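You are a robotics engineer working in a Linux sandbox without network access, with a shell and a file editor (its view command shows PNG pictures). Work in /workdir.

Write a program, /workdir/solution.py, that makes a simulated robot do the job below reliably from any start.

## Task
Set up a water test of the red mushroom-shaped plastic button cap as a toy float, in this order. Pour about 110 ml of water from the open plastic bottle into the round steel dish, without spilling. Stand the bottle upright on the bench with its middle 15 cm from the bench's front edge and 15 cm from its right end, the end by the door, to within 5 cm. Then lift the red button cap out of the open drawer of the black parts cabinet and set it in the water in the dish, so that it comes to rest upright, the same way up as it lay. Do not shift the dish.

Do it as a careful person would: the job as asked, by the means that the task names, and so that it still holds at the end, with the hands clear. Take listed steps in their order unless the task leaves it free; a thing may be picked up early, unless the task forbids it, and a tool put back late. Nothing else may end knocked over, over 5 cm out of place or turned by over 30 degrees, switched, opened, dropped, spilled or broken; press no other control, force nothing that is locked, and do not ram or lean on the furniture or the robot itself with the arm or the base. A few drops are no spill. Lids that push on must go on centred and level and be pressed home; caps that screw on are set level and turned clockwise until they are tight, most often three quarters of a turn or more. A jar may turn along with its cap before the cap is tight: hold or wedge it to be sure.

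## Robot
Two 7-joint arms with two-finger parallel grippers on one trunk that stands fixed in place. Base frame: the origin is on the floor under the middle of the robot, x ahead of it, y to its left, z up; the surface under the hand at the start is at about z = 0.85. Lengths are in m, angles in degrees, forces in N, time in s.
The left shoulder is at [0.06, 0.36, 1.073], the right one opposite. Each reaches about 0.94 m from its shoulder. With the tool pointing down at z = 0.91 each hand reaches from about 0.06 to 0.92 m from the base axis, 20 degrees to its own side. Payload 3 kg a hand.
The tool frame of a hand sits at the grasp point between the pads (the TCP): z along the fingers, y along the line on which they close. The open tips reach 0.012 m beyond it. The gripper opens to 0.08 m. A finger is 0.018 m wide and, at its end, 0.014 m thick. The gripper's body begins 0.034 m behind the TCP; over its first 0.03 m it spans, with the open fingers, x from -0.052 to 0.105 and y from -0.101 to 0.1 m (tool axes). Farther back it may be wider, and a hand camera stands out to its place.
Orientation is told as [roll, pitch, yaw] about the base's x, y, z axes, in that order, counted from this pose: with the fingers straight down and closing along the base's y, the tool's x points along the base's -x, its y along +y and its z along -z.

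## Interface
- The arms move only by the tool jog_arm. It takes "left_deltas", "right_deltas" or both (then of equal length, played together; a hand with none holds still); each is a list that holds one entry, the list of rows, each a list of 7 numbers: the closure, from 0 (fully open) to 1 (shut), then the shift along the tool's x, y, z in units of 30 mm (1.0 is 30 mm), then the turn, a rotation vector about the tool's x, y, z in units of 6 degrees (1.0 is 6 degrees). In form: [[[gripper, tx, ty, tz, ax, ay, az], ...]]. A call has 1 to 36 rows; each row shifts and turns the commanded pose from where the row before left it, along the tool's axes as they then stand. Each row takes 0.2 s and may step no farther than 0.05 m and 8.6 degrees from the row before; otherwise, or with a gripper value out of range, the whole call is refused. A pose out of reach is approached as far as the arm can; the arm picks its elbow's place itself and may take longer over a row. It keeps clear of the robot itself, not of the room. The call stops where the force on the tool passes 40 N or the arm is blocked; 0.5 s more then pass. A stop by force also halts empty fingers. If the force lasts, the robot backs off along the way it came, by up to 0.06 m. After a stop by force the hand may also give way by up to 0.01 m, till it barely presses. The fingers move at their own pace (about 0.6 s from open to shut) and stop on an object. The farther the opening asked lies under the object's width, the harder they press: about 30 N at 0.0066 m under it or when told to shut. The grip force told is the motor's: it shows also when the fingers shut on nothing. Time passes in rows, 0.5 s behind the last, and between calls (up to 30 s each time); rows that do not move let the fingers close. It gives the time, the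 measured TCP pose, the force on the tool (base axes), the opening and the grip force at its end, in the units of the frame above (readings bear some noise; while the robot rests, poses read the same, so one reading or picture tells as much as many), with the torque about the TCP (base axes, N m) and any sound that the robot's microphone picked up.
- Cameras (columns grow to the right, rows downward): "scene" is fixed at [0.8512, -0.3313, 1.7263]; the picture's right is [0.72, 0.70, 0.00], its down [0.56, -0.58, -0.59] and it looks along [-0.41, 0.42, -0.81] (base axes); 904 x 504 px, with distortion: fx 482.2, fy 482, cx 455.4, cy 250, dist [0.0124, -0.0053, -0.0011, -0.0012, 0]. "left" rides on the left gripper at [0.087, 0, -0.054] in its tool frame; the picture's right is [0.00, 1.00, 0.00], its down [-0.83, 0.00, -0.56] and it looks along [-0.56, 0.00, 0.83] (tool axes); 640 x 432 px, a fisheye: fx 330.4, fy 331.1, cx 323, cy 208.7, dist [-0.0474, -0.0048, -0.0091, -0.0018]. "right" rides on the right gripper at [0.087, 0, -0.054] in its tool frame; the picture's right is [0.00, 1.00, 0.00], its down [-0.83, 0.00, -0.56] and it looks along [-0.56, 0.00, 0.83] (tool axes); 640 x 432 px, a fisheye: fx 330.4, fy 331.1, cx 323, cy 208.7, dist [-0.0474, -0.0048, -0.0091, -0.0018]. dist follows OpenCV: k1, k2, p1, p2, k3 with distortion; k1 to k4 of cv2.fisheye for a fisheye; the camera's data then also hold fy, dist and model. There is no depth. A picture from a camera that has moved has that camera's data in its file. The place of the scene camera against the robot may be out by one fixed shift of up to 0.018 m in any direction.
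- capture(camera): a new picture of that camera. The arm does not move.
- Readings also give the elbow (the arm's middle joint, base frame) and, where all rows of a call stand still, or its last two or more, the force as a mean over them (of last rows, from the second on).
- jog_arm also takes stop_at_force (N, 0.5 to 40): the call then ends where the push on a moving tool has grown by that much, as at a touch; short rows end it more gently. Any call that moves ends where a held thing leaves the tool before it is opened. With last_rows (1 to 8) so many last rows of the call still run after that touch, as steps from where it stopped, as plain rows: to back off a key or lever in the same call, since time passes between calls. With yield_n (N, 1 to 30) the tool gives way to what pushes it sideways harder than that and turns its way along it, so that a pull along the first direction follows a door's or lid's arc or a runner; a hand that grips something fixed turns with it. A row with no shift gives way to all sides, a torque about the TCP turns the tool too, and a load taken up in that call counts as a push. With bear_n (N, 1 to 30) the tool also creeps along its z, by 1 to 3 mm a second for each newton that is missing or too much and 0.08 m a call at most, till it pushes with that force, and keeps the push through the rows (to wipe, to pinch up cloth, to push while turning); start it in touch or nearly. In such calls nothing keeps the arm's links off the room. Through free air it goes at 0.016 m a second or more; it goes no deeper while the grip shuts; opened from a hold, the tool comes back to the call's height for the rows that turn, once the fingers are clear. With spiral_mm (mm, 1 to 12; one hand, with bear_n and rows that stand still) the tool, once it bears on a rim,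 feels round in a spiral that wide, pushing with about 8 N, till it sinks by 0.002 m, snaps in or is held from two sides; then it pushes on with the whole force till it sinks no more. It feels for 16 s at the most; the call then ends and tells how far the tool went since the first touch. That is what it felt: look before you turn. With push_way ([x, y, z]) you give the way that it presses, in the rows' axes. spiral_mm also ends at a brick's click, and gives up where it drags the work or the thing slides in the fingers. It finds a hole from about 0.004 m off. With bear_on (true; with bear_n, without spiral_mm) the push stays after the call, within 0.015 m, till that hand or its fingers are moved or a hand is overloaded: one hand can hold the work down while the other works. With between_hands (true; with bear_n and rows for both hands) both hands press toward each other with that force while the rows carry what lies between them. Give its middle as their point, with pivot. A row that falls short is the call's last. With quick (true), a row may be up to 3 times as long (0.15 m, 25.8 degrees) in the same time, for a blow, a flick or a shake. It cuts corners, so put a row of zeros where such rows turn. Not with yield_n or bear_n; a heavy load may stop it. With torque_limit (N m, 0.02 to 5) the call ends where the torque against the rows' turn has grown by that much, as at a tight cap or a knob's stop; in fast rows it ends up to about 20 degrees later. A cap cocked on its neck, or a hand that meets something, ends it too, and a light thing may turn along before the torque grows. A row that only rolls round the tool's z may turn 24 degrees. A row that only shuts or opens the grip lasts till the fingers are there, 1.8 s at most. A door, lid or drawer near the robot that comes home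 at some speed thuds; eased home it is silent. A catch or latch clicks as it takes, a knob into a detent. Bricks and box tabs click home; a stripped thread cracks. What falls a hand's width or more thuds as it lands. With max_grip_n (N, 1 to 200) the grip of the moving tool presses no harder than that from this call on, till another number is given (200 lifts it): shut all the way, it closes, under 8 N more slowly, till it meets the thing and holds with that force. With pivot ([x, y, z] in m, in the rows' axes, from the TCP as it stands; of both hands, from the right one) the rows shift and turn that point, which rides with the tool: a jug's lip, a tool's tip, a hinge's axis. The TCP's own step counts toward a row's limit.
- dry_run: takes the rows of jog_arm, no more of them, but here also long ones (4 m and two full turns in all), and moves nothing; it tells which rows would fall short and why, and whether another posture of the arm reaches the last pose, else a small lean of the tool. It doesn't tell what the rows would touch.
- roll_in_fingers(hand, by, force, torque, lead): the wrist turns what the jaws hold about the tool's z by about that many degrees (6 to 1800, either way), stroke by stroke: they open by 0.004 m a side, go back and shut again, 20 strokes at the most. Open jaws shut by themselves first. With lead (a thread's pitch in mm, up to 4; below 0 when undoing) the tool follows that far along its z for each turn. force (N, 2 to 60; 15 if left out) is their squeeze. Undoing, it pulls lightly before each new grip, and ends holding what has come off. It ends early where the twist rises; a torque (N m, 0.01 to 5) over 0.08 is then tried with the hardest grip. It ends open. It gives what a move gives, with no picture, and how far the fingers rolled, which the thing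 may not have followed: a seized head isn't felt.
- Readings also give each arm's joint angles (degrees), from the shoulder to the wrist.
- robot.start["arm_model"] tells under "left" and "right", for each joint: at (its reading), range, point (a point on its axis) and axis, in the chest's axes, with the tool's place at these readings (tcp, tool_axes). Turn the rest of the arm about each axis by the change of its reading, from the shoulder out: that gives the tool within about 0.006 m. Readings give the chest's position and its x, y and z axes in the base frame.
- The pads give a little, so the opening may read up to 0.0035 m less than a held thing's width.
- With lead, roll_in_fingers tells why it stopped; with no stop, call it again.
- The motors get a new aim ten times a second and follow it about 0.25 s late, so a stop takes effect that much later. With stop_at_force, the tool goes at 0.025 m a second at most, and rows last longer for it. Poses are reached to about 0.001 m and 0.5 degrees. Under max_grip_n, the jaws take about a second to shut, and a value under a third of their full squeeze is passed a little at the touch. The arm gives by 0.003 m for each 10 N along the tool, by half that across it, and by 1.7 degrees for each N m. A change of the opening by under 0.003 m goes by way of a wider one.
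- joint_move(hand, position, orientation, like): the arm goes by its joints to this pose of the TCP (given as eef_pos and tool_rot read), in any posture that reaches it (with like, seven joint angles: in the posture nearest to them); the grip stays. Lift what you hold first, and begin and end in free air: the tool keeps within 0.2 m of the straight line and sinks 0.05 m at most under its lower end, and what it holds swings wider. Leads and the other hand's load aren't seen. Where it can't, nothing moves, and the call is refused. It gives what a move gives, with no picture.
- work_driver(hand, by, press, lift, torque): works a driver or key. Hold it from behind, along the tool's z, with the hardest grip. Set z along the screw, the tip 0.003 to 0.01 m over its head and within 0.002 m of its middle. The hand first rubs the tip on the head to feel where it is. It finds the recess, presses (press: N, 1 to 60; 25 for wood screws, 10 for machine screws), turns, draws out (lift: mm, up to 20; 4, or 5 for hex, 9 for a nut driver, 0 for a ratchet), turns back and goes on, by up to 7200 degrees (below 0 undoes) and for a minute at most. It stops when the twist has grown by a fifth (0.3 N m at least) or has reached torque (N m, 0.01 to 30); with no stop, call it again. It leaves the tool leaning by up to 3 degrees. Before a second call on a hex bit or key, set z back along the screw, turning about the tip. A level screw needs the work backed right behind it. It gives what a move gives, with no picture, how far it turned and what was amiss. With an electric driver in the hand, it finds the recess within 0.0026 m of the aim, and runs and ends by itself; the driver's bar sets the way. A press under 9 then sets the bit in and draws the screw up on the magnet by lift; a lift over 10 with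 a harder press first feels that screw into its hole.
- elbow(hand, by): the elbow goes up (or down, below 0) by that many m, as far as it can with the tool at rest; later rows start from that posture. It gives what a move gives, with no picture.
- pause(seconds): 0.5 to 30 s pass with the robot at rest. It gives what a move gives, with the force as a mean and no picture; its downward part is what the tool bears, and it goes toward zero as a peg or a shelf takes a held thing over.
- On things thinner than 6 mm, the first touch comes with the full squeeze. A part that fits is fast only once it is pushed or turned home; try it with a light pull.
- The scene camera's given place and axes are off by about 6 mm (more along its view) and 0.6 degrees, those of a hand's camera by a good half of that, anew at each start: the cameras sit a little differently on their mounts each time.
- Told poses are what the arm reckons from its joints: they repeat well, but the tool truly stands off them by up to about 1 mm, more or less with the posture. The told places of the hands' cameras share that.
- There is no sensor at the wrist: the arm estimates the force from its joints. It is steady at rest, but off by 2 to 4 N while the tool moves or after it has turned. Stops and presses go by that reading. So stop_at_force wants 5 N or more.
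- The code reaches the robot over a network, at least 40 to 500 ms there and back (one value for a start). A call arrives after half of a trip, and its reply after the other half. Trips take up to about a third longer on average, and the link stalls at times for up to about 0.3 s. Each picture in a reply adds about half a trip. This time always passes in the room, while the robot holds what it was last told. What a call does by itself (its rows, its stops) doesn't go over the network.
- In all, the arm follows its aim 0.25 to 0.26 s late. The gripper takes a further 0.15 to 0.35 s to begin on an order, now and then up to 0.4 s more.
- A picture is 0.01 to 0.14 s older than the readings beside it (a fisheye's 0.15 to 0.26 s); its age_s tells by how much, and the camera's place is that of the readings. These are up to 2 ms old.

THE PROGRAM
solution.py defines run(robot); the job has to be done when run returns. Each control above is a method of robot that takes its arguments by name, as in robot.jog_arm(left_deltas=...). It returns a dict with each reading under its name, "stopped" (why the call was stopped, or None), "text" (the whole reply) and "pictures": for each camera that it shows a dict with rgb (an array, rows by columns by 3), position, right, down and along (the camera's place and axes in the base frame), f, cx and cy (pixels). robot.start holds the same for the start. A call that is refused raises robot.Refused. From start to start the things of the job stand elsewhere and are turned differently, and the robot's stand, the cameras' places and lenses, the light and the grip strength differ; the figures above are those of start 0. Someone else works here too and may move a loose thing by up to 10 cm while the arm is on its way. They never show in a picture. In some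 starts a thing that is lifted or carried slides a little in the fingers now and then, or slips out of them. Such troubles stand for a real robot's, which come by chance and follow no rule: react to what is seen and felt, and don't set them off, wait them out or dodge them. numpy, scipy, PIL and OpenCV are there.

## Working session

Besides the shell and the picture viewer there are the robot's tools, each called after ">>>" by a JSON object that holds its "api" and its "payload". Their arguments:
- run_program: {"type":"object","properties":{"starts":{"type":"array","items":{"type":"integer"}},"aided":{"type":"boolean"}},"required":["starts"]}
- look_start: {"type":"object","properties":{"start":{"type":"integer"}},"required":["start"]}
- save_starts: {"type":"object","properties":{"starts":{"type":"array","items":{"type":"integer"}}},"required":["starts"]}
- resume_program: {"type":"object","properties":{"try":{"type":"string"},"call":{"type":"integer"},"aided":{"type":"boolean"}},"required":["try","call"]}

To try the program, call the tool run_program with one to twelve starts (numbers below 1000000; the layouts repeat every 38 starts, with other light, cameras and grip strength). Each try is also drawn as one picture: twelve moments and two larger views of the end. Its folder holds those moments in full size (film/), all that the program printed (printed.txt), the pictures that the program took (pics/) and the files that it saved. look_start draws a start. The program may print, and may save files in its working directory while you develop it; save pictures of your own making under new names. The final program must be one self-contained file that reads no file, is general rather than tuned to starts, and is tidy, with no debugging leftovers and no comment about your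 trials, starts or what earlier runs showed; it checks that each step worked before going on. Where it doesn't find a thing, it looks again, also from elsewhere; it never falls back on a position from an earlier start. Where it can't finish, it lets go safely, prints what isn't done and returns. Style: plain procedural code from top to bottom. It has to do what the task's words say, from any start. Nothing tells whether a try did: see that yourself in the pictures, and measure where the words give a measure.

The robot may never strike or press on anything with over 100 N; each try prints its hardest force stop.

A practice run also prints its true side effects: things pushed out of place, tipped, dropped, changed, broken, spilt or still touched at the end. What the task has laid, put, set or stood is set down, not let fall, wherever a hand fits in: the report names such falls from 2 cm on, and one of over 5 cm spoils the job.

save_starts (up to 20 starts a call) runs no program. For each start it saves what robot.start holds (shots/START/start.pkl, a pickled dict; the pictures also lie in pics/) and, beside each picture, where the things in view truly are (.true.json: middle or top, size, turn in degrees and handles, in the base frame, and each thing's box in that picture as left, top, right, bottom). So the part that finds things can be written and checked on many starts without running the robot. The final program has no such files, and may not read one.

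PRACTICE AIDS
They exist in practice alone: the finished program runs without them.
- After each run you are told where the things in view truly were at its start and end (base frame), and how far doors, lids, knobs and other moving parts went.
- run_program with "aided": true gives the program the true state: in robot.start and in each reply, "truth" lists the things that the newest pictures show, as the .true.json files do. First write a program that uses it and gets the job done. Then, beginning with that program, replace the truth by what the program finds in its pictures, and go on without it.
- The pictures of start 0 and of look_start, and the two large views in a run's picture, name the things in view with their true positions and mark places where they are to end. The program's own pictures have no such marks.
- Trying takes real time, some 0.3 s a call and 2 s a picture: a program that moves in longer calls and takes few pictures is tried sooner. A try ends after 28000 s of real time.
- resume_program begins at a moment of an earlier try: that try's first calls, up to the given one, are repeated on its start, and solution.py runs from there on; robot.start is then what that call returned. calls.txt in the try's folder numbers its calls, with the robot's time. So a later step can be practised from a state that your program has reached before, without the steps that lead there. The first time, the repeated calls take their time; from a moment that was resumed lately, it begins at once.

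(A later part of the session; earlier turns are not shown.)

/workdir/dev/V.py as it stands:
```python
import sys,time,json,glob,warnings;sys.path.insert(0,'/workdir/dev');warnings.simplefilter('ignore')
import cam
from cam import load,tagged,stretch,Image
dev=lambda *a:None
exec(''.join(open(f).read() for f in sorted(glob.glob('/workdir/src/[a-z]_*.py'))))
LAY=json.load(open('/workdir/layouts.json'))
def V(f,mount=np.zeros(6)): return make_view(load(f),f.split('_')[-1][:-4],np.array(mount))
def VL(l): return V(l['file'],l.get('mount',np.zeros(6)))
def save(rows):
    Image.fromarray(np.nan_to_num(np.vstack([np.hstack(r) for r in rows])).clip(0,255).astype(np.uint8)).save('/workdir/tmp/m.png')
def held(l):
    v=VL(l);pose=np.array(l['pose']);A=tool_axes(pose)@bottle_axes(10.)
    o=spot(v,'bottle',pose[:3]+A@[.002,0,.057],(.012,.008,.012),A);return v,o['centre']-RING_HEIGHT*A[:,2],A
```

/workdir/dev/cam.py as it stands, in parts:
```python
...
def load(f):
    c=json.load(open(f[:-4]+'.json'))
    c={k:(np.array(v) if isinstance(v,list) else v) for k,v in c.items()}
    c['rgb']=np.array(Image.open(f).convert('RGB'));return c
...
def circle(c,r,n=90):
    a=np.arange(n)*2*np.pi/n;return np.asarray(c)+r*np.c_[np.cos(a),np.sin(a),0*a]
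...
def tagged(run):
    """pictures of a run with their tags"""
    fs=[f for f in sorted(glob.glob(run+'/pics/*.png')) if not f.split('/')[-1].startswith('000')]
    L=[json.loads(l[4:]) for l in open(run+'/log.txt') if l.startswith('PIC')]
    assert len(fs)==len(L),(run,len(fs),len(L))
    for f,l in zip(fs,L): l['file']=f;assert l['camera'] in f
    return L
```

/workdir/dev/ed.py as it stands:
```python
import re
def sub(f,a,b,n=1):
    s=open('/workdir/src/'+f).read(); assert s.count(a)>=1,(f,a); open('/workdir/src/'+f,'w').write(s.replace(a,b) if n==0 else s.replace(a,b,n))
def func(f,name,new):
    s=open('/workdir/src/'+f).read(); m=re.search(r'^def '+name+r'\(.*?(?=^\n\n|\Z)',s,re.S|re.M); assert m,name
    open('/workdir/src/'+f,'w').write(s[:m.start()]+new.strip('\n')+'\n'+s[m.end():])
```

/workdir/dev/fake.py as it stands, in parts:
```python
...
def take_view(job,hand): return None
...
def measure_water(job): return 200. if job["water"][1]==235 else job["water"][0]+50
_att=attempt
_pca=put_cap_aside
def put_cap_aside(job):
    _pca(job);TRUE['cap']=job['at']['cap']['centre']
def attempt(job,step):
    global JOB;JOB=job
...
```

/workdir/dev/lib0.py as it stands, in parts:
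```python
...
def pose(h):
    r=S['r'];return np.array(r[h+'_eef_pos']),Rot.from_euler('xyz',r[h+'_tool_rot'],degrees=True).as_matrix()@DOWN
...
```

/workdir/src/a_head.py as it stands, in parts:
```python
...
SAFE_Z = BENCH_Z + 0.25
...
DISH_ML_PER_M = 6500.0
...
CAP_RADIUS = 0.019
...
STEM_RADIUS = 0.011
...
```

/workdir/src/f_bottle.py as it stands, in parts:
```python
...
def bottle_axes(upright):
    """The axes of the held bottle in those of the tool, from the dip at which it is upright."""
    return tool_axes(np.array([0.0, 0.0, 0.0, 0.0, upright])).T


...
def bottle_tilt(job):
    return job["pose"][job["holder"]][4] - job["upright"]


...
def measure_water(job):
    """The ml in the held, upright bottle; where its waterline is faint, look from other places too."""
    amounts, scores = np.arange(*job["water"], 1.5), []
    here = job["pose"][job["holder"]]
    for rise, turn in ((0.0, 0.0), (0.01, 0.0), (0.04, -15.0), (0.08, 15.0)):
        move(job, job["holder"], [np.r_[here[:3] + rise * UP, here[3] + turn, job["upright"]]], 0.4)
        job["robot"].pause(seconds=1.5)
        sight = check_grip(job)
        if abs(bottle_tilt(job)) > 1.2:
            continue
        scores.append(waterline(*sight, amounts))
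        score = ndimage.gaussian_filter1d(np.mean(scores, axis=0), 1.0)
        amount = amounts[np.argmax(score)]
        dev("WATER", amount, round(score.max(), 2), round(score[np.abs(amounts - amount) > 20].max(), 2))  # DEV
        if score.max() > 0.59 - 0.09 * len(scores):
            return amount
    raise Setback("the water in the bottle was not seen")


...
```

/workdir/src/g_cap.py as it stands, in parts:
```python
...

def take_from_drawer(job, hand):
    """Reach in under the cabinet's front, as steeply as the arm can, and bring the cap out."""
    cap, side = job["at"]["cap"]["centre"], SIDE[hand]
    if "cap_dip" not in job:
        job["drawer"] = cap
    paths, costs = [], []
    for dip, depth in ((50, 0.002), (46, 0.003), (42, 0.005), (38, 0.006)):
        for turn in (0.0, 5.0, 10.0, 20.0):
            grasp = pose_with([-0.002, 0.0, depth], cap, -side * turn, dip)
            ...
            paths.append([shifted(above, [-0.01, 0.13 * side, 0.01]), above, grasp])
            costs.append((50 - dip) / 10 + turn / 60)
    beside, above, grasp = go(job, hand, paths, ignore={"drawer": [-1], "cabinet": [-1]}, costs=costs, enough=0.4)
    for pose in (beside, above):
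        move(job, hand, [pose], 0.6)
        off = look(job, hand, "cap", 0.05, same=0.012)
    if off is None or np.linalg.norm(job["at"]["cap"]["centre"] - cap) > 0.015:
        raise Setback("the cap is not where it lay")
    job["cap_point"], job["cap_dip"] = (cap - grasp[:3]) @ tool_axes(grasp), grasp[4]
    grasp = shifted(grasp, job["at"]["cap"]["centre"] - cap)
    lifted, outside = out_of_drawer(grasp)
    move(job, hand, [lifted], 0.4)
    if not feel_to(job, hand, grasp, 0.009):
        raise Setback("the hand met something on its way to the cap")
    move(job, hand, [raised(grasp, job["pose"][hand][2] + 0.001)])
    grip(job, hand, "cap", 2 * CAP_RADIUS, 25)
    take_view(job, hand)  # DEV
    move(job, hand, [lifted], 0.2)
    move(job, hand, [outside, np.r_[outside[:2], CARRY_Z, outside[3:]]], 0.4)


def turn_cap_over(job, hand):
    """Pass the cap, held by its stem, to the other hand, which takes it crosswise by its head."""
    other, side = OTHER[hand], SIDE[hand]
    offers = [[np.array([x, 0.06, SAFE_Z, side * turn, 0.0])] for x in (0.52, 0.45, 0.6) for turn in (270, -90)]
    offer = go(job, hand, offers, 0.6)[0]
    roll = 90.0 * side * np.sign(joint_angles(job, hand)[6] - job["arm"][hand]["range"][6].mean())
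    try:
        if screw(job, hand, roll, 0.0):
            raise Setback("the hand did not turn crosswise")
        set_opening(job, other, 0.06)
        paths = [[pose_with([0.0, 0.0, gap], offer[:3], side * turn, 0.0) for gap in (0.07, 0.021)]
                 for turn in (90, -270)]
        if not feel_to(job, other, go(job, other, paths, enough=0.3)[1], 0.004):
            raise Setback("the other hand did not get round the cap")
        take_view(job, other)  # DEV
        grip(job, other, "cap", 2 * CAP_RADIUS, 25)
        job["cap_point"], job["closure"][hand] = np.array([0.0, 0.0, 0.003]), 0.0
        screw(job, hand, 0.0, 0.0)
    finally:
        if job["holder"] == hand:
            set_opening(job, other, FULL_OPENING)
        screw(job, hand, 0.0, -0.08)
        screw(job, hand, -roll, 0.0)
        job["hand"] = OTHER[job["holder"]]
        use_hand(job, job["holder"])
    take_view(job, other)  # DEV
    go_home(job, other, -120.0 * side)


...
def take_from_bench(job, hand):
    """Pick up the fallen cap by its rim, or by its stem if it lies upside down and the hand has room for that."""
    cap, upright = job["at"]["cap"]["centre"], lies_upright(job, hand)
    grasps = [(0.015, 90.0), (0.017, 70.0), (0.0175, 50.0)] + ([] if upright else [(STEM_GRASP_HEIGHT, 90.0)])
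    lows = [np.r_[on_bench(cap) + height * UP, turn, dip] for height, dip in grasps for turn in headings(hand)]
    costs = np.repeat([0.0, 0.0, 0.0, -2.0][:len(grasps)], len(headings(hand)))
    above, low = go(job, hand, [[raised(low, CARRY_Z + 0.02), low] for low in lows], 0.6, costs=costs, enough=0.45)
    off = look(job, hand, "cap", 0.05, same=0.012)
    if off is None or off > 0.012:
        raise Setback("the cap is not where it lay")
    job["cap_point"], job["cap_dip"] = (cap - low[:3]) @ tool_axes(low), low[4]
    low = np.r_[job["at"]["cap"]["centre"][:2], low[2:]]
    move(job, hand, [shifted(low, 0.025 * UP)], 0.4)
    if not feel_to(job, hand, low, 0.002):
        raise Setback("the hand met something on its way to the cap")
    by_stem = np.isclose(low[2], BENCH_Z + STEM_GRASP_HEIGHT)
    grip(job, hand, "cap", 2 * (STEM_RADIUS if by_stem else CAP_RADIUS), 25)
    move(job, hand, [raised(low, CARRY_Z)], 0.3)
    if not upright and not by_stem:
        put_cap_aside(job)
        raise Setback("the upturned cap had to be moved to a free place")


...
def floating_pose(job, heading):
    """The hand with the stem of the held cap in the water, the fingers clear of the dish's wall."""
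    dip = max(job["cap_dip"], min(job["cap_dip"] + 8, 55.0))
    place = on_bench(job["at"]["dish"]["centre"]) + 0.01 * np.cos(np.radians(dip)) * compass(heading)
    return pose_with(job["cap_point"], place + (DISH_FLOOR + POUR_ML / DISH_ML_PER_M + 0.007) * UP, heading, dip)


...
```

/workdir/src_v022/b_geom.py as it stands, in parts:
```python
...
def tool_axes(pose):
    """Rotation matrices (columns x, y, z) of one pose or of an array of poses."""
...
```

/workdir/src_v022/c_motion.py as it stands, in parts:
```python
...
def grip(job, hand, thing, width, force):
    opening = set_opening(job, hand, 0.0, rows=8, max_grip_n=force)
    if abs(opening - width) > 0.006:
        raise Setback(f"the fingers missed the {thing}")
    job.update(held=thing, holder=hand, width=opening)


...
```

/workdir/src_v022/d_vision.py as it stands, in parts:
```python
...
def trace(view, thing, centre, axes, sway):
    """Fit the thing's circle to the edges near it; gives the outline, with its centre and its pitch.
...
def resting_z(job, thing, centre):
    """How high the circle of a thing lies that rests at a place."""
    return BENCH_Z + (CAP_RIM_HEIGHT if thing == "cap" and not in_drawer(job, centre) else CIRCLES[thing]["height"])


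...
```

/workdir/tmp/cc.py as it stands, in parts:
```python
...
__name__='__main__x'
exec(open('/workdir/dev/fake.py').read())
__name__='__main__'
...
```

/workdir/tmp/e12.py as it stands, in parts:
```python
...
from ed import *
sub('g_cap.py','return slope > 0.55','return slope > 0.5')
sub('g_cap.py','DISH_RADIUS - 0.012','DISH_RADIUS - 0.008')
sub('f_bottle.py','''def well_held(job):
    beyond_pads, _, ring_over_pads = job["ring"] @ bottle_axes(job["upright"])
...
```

```bash
cd /workdir && for r in runs/01[67]_* runs/023_*; do grep -B1 'PIC.*take_from_drawer<take_cap' $r/log.txt | grep jog | awk '{print $8}' | tr '\n' ' '; done; echo; cat > tmp/z4.py <<'E'
exec(open('/workdir/dev/V.py').read())
import re
ims=[]
for run in sys.argv[1:]:
  L=[l for l in tagged(run) if l['tag'].startswith('see_held')]
  R=[[float(x) for x in re.findall(r'-?\d+\.\d*',s)] for s in open(run+'/log.txt') if s.startswith('  ring')]
  for l,r in zip(L,R):
    if r[2]<54:
      v=VL(l);pose=np.array(l['pose']);A=tool_axes(pose)@bottle_axes(r[4]);c=pose[:3]+A@r[:3]/1000
      o=trace(v,'bottle',c,A,10.)
      print(run[-7:],l['file'][-13:-10],r,'est tilt %.1f'%(pose[4]-r[4]),'true',l['truth']['bottle'][3],'retrace',round(o['pitch'],1),round(o['share'],2))
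      im=np.ascontiguousarray(load(l['file'])['rgb'])
      for p,ok in zip(o['pixels'],o['outward'].any(1)): cv2.circle(im,tuple(np.rint(p).astype(int)),1,(0,255,0) if ok else (255,0,0),-1)
      ims.append(im[100:400,170:470])
save([ims[1:5],ims[5:9],ims[-4:]])
E
python3 tmp/z4.py runs/023_start53 runs/023_start56
```

```text
0.914 0.914 0.913 0.913 0.913 0.916 0.913 0.913 0.919 0.917 0.912 0.913 0.914 0.915 0.914 0.913 0.915 0.913 0.913 0.915 0.913 0.914 
start53 047 [1.8, 0.2, 48.9, 0.9, 11.1] est tilt 57.3 true 58 retrace 0.0 1.0
start53 058 [2.5, 0.1, 48.9, 4.7, 14.9] est tilt -5.1 true 4 retrace -0.0 1.0
start53 062 [0.5, 0.3, 49.2, -1.6, 13.3] est tilt 1.7 true 1 retrace 0.1 1.0
start53 065 [2.4, 0.1, 49.3, 1.6, 14.9] est tilt -1.1 true 0 retrace 0.0 1.0
start53 072 [2.3, 0.4, 48.5, -0.4, 14.5] est tilt 58.7 true 59 retrace 0.0 1.0
start53 083 [0.4, 0.2, 49.3, -1.5, 13.4] est tilt 1.7 true 1 retrace 0.0 0.99
start53 086 [1.3, 0.1, 49.5, 0.8, 14.2] est tilt -1.0 true 1 retrace 0.0 0.97
start53 092 [2.8, -0.1, 47.8, 1.6, 15.8] est tilt 56.3 true 57 retrace 0.0 0.98
start53 103 [1.5, 0.2, 49.0, 3.0, 17.2] est tilt -3.3 true 4 retrace -0.1 1.0
start53 106 [1.6, 0.1, 49.3, 0.1, 17.3] est tilt -0.3 true 1 retrace -0.0 1.0
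start53 112 [3.5, 0.2, 47.8, 1.4, 18.8] est tilt 56.6 true 57 retrace 0.0 1.0
start53 121 [1.4, 0.2, 49.3, -0.2, 17.2] est tilt 0.3 true 1 retrace 0.0 1.0
start53 127 [3.9, 0.3, 47.8, 1.9, 19.1] est tilt 55.8 true 57 retrace 0.0 0.98
start53 137 [1.7, 0.2, 48.6, 3.5, 20.7] est tilt -3.6 true 5 retrace -0.1 1.0
start53 140 [1.3, 0.1, 48.5, -0.0, 20.7] est tilt 0.2 true 2 retrace 0.1 1.0
start53 146 [4.2, 0.2, 47.4, 2.3, 23.0] est tilt 55.8 true 56 retrace 0.0 1.0
start53 155 [1.7, -0.1, 48.3, -0.4, 20.6] est tilt 0.5 true 1 retrace 0.1 0.99
start53 161 [4.3, 0.1, 47.2, 2.6, 23.2] est tilt 55.2 true 56 retrace -0.0 0.98
start53 170 [1.3, 0.1, 48.5, 1.9, 23.1] est tilt -2.2 true 5 retrace -0.0 1.0
start53 172 [3.1, 0.0, 47.7, 1.7, 24.8] est tilt -1.5 true 2 retrace -0.1 0.99
start56 051 [2.2, 0.4, 50.7, 3.7, 13.9] est tilt 54.3 true 55 retrace -0.1 0.99
start56 062 [2.0, 0.3, 51.4, 2.6, 14.5] est tilt -2.6 true 1 retrace 0.0 0.97
start56 066 [1.5, 0.1, 50.9, -0.0, 14.4] est tilt 0.3 true 1 retrace -0.0 0.99
start56 072 [2.2, 0.4, 50.8, -0.6, 13.8] est tilt 58.6 true 59 retrace -0.0 0.99
start56 083 [2.0, 0.4, 51.2, 0.1, 14.4] est tilt 0.1 true 1 retrace 0.0 1.0
start56 089 [1.3, 0.0, 50.3, 1.2, 15.6] est tilt 56.8 true 57 retrace 0.0 1.0
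start56 099 [3.2, 0.5, 47.1, 1.4, 15.8] est tilt -1.4 true 0 retrace -0.1 0.97
start56 103 [3.5, 0.1, 47.2, 0.1, 16.0] est tilt -0.2 true 1 retrace -0.0 0.97
start56 109 [4.0, 0.6, 44.7, 2.6, 18.5] est tilt 55.3 true 56 retrace -0.1 0.99
start56 118 [3.7, 0.3, 45.4, 2.8, 19.4] est tilt -3.2 true 2 retrace 0.1 1.0
start56 122 [2.5, 0.3, 45.3, -1.5, 17.8] est tilt 1.8 true 2 retrace -0.0 1.0
start56 125 [4.5, -0.1, 45.5, 2.8, 20.6] est tilt -2.8 true 0 retrace -0.0 0.98
start56 128 [3.0, 0.8, 46.4, -1.8, 18.8] est tilt 1.8 true 3 retrace 0.0 1.0
start56 133 [2.9, 1.0, 46.6, -0.4, 18.4] est tilt 0.4 true 1 retrace 0.1 1.0
start56 139 [3.0, -0.6, 44.1, -0.2, 18.2] est tilt 58.1 true 58 retrace -0.1 0.97
start56 148 [3.0, -0.5, 41.8, 2.8, 21.2] est tilt -2.9 true 2 retrace -0.1 1.0
start56 150 [2.5, -0.8, 41.6, -1.6, 19.5] est tilt 1.3 true 1 retrace -0.1 1.0
```

View /workdir/tmp/m.png

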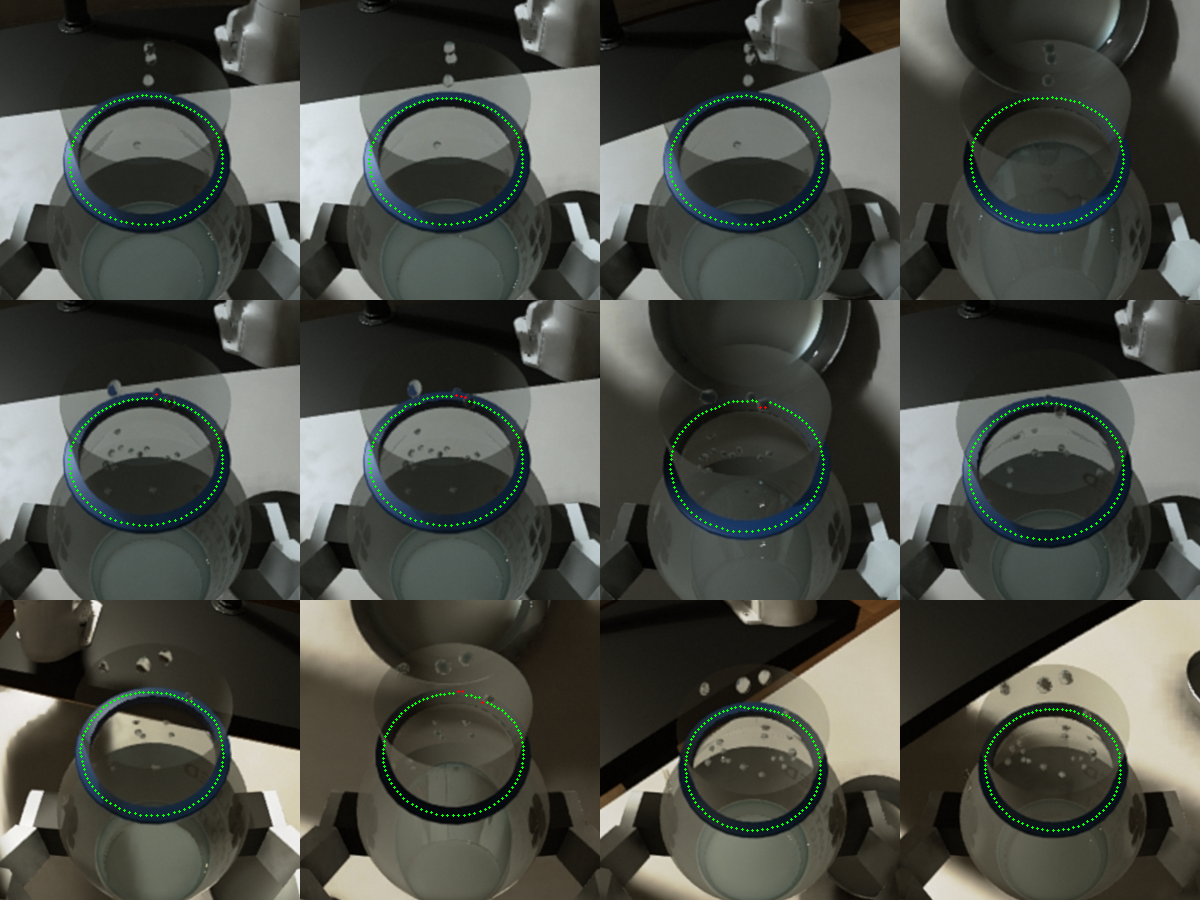

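```bash
cd /workdir && cat > tmp/e13.py <<'E'
import sys;sys.path.insert(0,'/workdir/dev')
from ed import *
sub('f_bottle.py','for rise, turn in ((0.0, 0.0), (0.01, 0.0), (0.04, -15.0), (0.08, 15.0)):','for rise, turn, lean in ((0.0, 0.0, 1.2), (0.01, 0.0, 1.2), (0.03, -15.0, 2.0), (0.05, 15.0, 3.0)):')
sub('f_bottle.py','if abs(bottle_tilt(job)) > 1.2:','if abs(bottle_tilt(job)) > lean:')
sub('g_cap.py','''    job["cap_point"], job["cap_dip"] = (cap - grasp[:3]) @ tool_axes(grasp), grasp[4]
''','')
sub('g_cap.py','''    grip(job, hand, "cap", 2 * CAP_RADIUS, 25)
    take_view(job, hand)  # DEV
''','''    grip_cap(job, hand, CAP_RADIUS)
    take_view(job, hand)  # DEV
''')
sub('g_cap.py','''    job["cap_point"], job["cap_dip"] = (cap - low[:3]) @ tool_axes(low), low[4]
''','')
sub('g_cap.py','grip(job, hand, "cap", 2 * (STEM_RADIUS if by_stem else CAP_RADIUS), 25)','grip_cap(job, hand, STEM_RADIUS if by_stem else CAP_RADIUS)')
sub('g_cap.py','''def take_from_drawer(''','''def grip_cap(job, hand, radius):
    """Shut the fingers on the cap, and note how it sits in them."""
    cap, pose = job["at"]["cap"]["centre"], job["pose"][hand]
    grip(job, hand, "cap", 2 * radius, 25)
    job["cap_point"] = (np.r_[cap[:2], resting_z(job, "cap", cap)] - pose[:3]) @ tool_axes(pose) * [1, 0, 1]
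    job["cap_dip"] = pose[4]


def take_from_drawer(''')
sub('g_cap.py','POUR_ML / DISH_ML_PER_M + 0.007','POUR_ML / DISH_ML_PER_M + 0.01')
E
python3 tmp/e13.py; (python3 dev/fake.py flip 1 > tmp/f1.txt 2>&1; python3 dev/fake.py bottle,dish 1 >> tmp/f1.txt 2>&1) & sleep 575; cat tmp/f1.txt
```

```text
(0, 'flip', 0) 281 (0.01, 'screw') (8.0, 4, 'lower_cap') (0.39, 'carry_cap') [] 0
(1, 'flip', 0) 1151 (0.01, 'screw') (17.0, 4, 'put_bottle') (0.69, 'turn_cap_over') ['Not done: floating the cap.', 'Setback: the right arm has no safe way to go.'] 9
(2, 'flip', 0) 282 (-0.002, 'screw') (10.0, 4, 'release') (0.53, 'carry_cap') [] 0
(4, 'flip', 0) 1165 (0.01, 'screw') (16.0, 7, 'go_home') (0.58, 'bring_to_dish') ['Not done: floating the cap.', 'Setback: the right arm has no safe way to go.'] 9
(6, 'flip', 0) 277 (0.002, 'screw') (17.0, 4, 'find') (0.69, 'turn_cap_over') [] 0
(9, 'flip', 0) 289 (0.007, 'take_from_bench') (15.0, 4, 'put_bottle') (0.26, 'take_from_bench') [] 0
(11, 'flip', 0) 380 (0.01, 'screw') (15.0, 4, 'lies_upright') (0.39, 'take_from_bench') ['Setback: the upturned cap had to be moved to a free place.'] 1
(16, 'flip', 0) 1146 (0.01, 'screw') (17.0, 4, 'put_bottle') (0.69, 'turn_cap_over') ['Not done: floating the cap.', 'Setback: the right arm has no safe way to go.'] 9
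(17, 'flip', 0) 1124 (0.01, 'screw') (23.0, 7, 'find') (0.69, 'turn_cap_over') ['Not done: floating the cap.', 'Setback: the left arm has no safe way to go.'] 9
(19, 'flip', 0) 1092 (0.01, 'screw') (21.0, 7, 'find') (0.69, 'turn_cap_over') ['Not done: floating the cap.', 'Setback: the left arm has no safe way to go.'] 9
(21, 'flip', 0) 1149 (0.01, 'screw') (17.0, 4, 'put_bottle') (0.69, 'turn_cap_over') ['Not done: floating the cap.', 'Setback: the right arm has no safe way to go.'] 9
(23, 'flip', 0) 284 (0.01, 'screw') (7.0, 4, 'lower_cap') (0.34, 'carry_cap') [] 0
(25, 'flip', 0) 288 (-0.011, 'screw') (9.0, 4, 'lower_cap') (0.46, 'carry_cap') [] 0
(27, 'flip', 0) 352 (0.01, 'screw') (17.0, 4, 'carry_cap') (0.6, 'take_from_bench') ['Setback: the upturned cap had to be moved to a free place.'] 1
(34, 'flip', 0) 1108 (0.01, 'screw') (18.0, 4, 'find') (0.69, 'turn_cap_over') ['Not done: floating the cap.', 'Setback: the left arm has no safe way to go.'] 9
(35, 'flip', 0) 1092 (0.01, 'screw') (24.0, 4, 'turn_cap_over') (0.69, 'turn_cap_over') ['Not done: floating the cap.', 'Setback: the left arm has no safe way to go.'] 9
38 runs, mean time 465.4736842105263
```

```bash
cd /workdir && sleep 120; tail -n +18 tmp/f1.txt; python3 - <<'E'
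s=open('/workdir/dev/fake.py').read()
s=s.replace("_att=attempt\n","_att=attempt\n_tco=turn_cap_over\ndef turn_cap_over(job,hand):\n    _tco(job,hand);TRUE['flip']=False\n")
open('/workdir/dev/fake.py','w').write(s)
import sys;sys.path.insert(0,'/workdir/dev')
from ed import *
sub('g_cap.py','''    offers = [[np.array([x, 0.06, SAFE_Z, side * turn, 0.0])] for x in (0.52, 0.45, 0.6) for turn in (270, -90)]
''','''    offers = [[np.r_[x, 0.06, SAFE_Z + 0.04, side * turn, 0.0]] for x in (0.52, 0.45, 0.6) for turn in (270, -90)]
''')
E
pgrep -f fake.py | wc -l
```

```text
3
```

```bash
cd /workdir && while pgrep -f fake.py >/dev/null; do sleep 5; done; tail -n +18 tmp/f1.txt; (python3 dev/fake.py flip 1 > tmp/f2.txt 2>&1 &) ; ./mk
```

```text
(30, 'bottle', 0) 192 (0.013, 'take_from_drawer') (19.0, 2, 'take_from_drawer') (0.22, 'take_from_drawer') [] 0
(3, 'dish', 0) 213 (0.016, 'release') (17.0, 4, 'find') (0.29, 'put_bottle') [] 0
(4, 'dish', 0) 239 (0.016, 'release') (18.0, 4, 'tip_bottle') (0.74, 'find') ['Setback: the right arm has no safe way to go.'] 1
(16, 'dish', 0) 237 (0.016, 'release') (18.0, 4, 'tip_bottle') (0.83, 'carry_cap') ['Setback: the right arm has no safe way to go.'] 1
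(21, 'dish', 0) 219 (0.016, 'release') (20.0, 7, 'find') (0.83, 'carry_cap') ['Setback: the right arm has no safe way to go.'] 1
(30, 'dish', 0) 195 (0.013, 'take_from_drawer') (19.0, 7, 'find') (0.22, 'take_from_drawer') [] 0
76 runs, mean time 210.43421052631578
1218 solution.py
```

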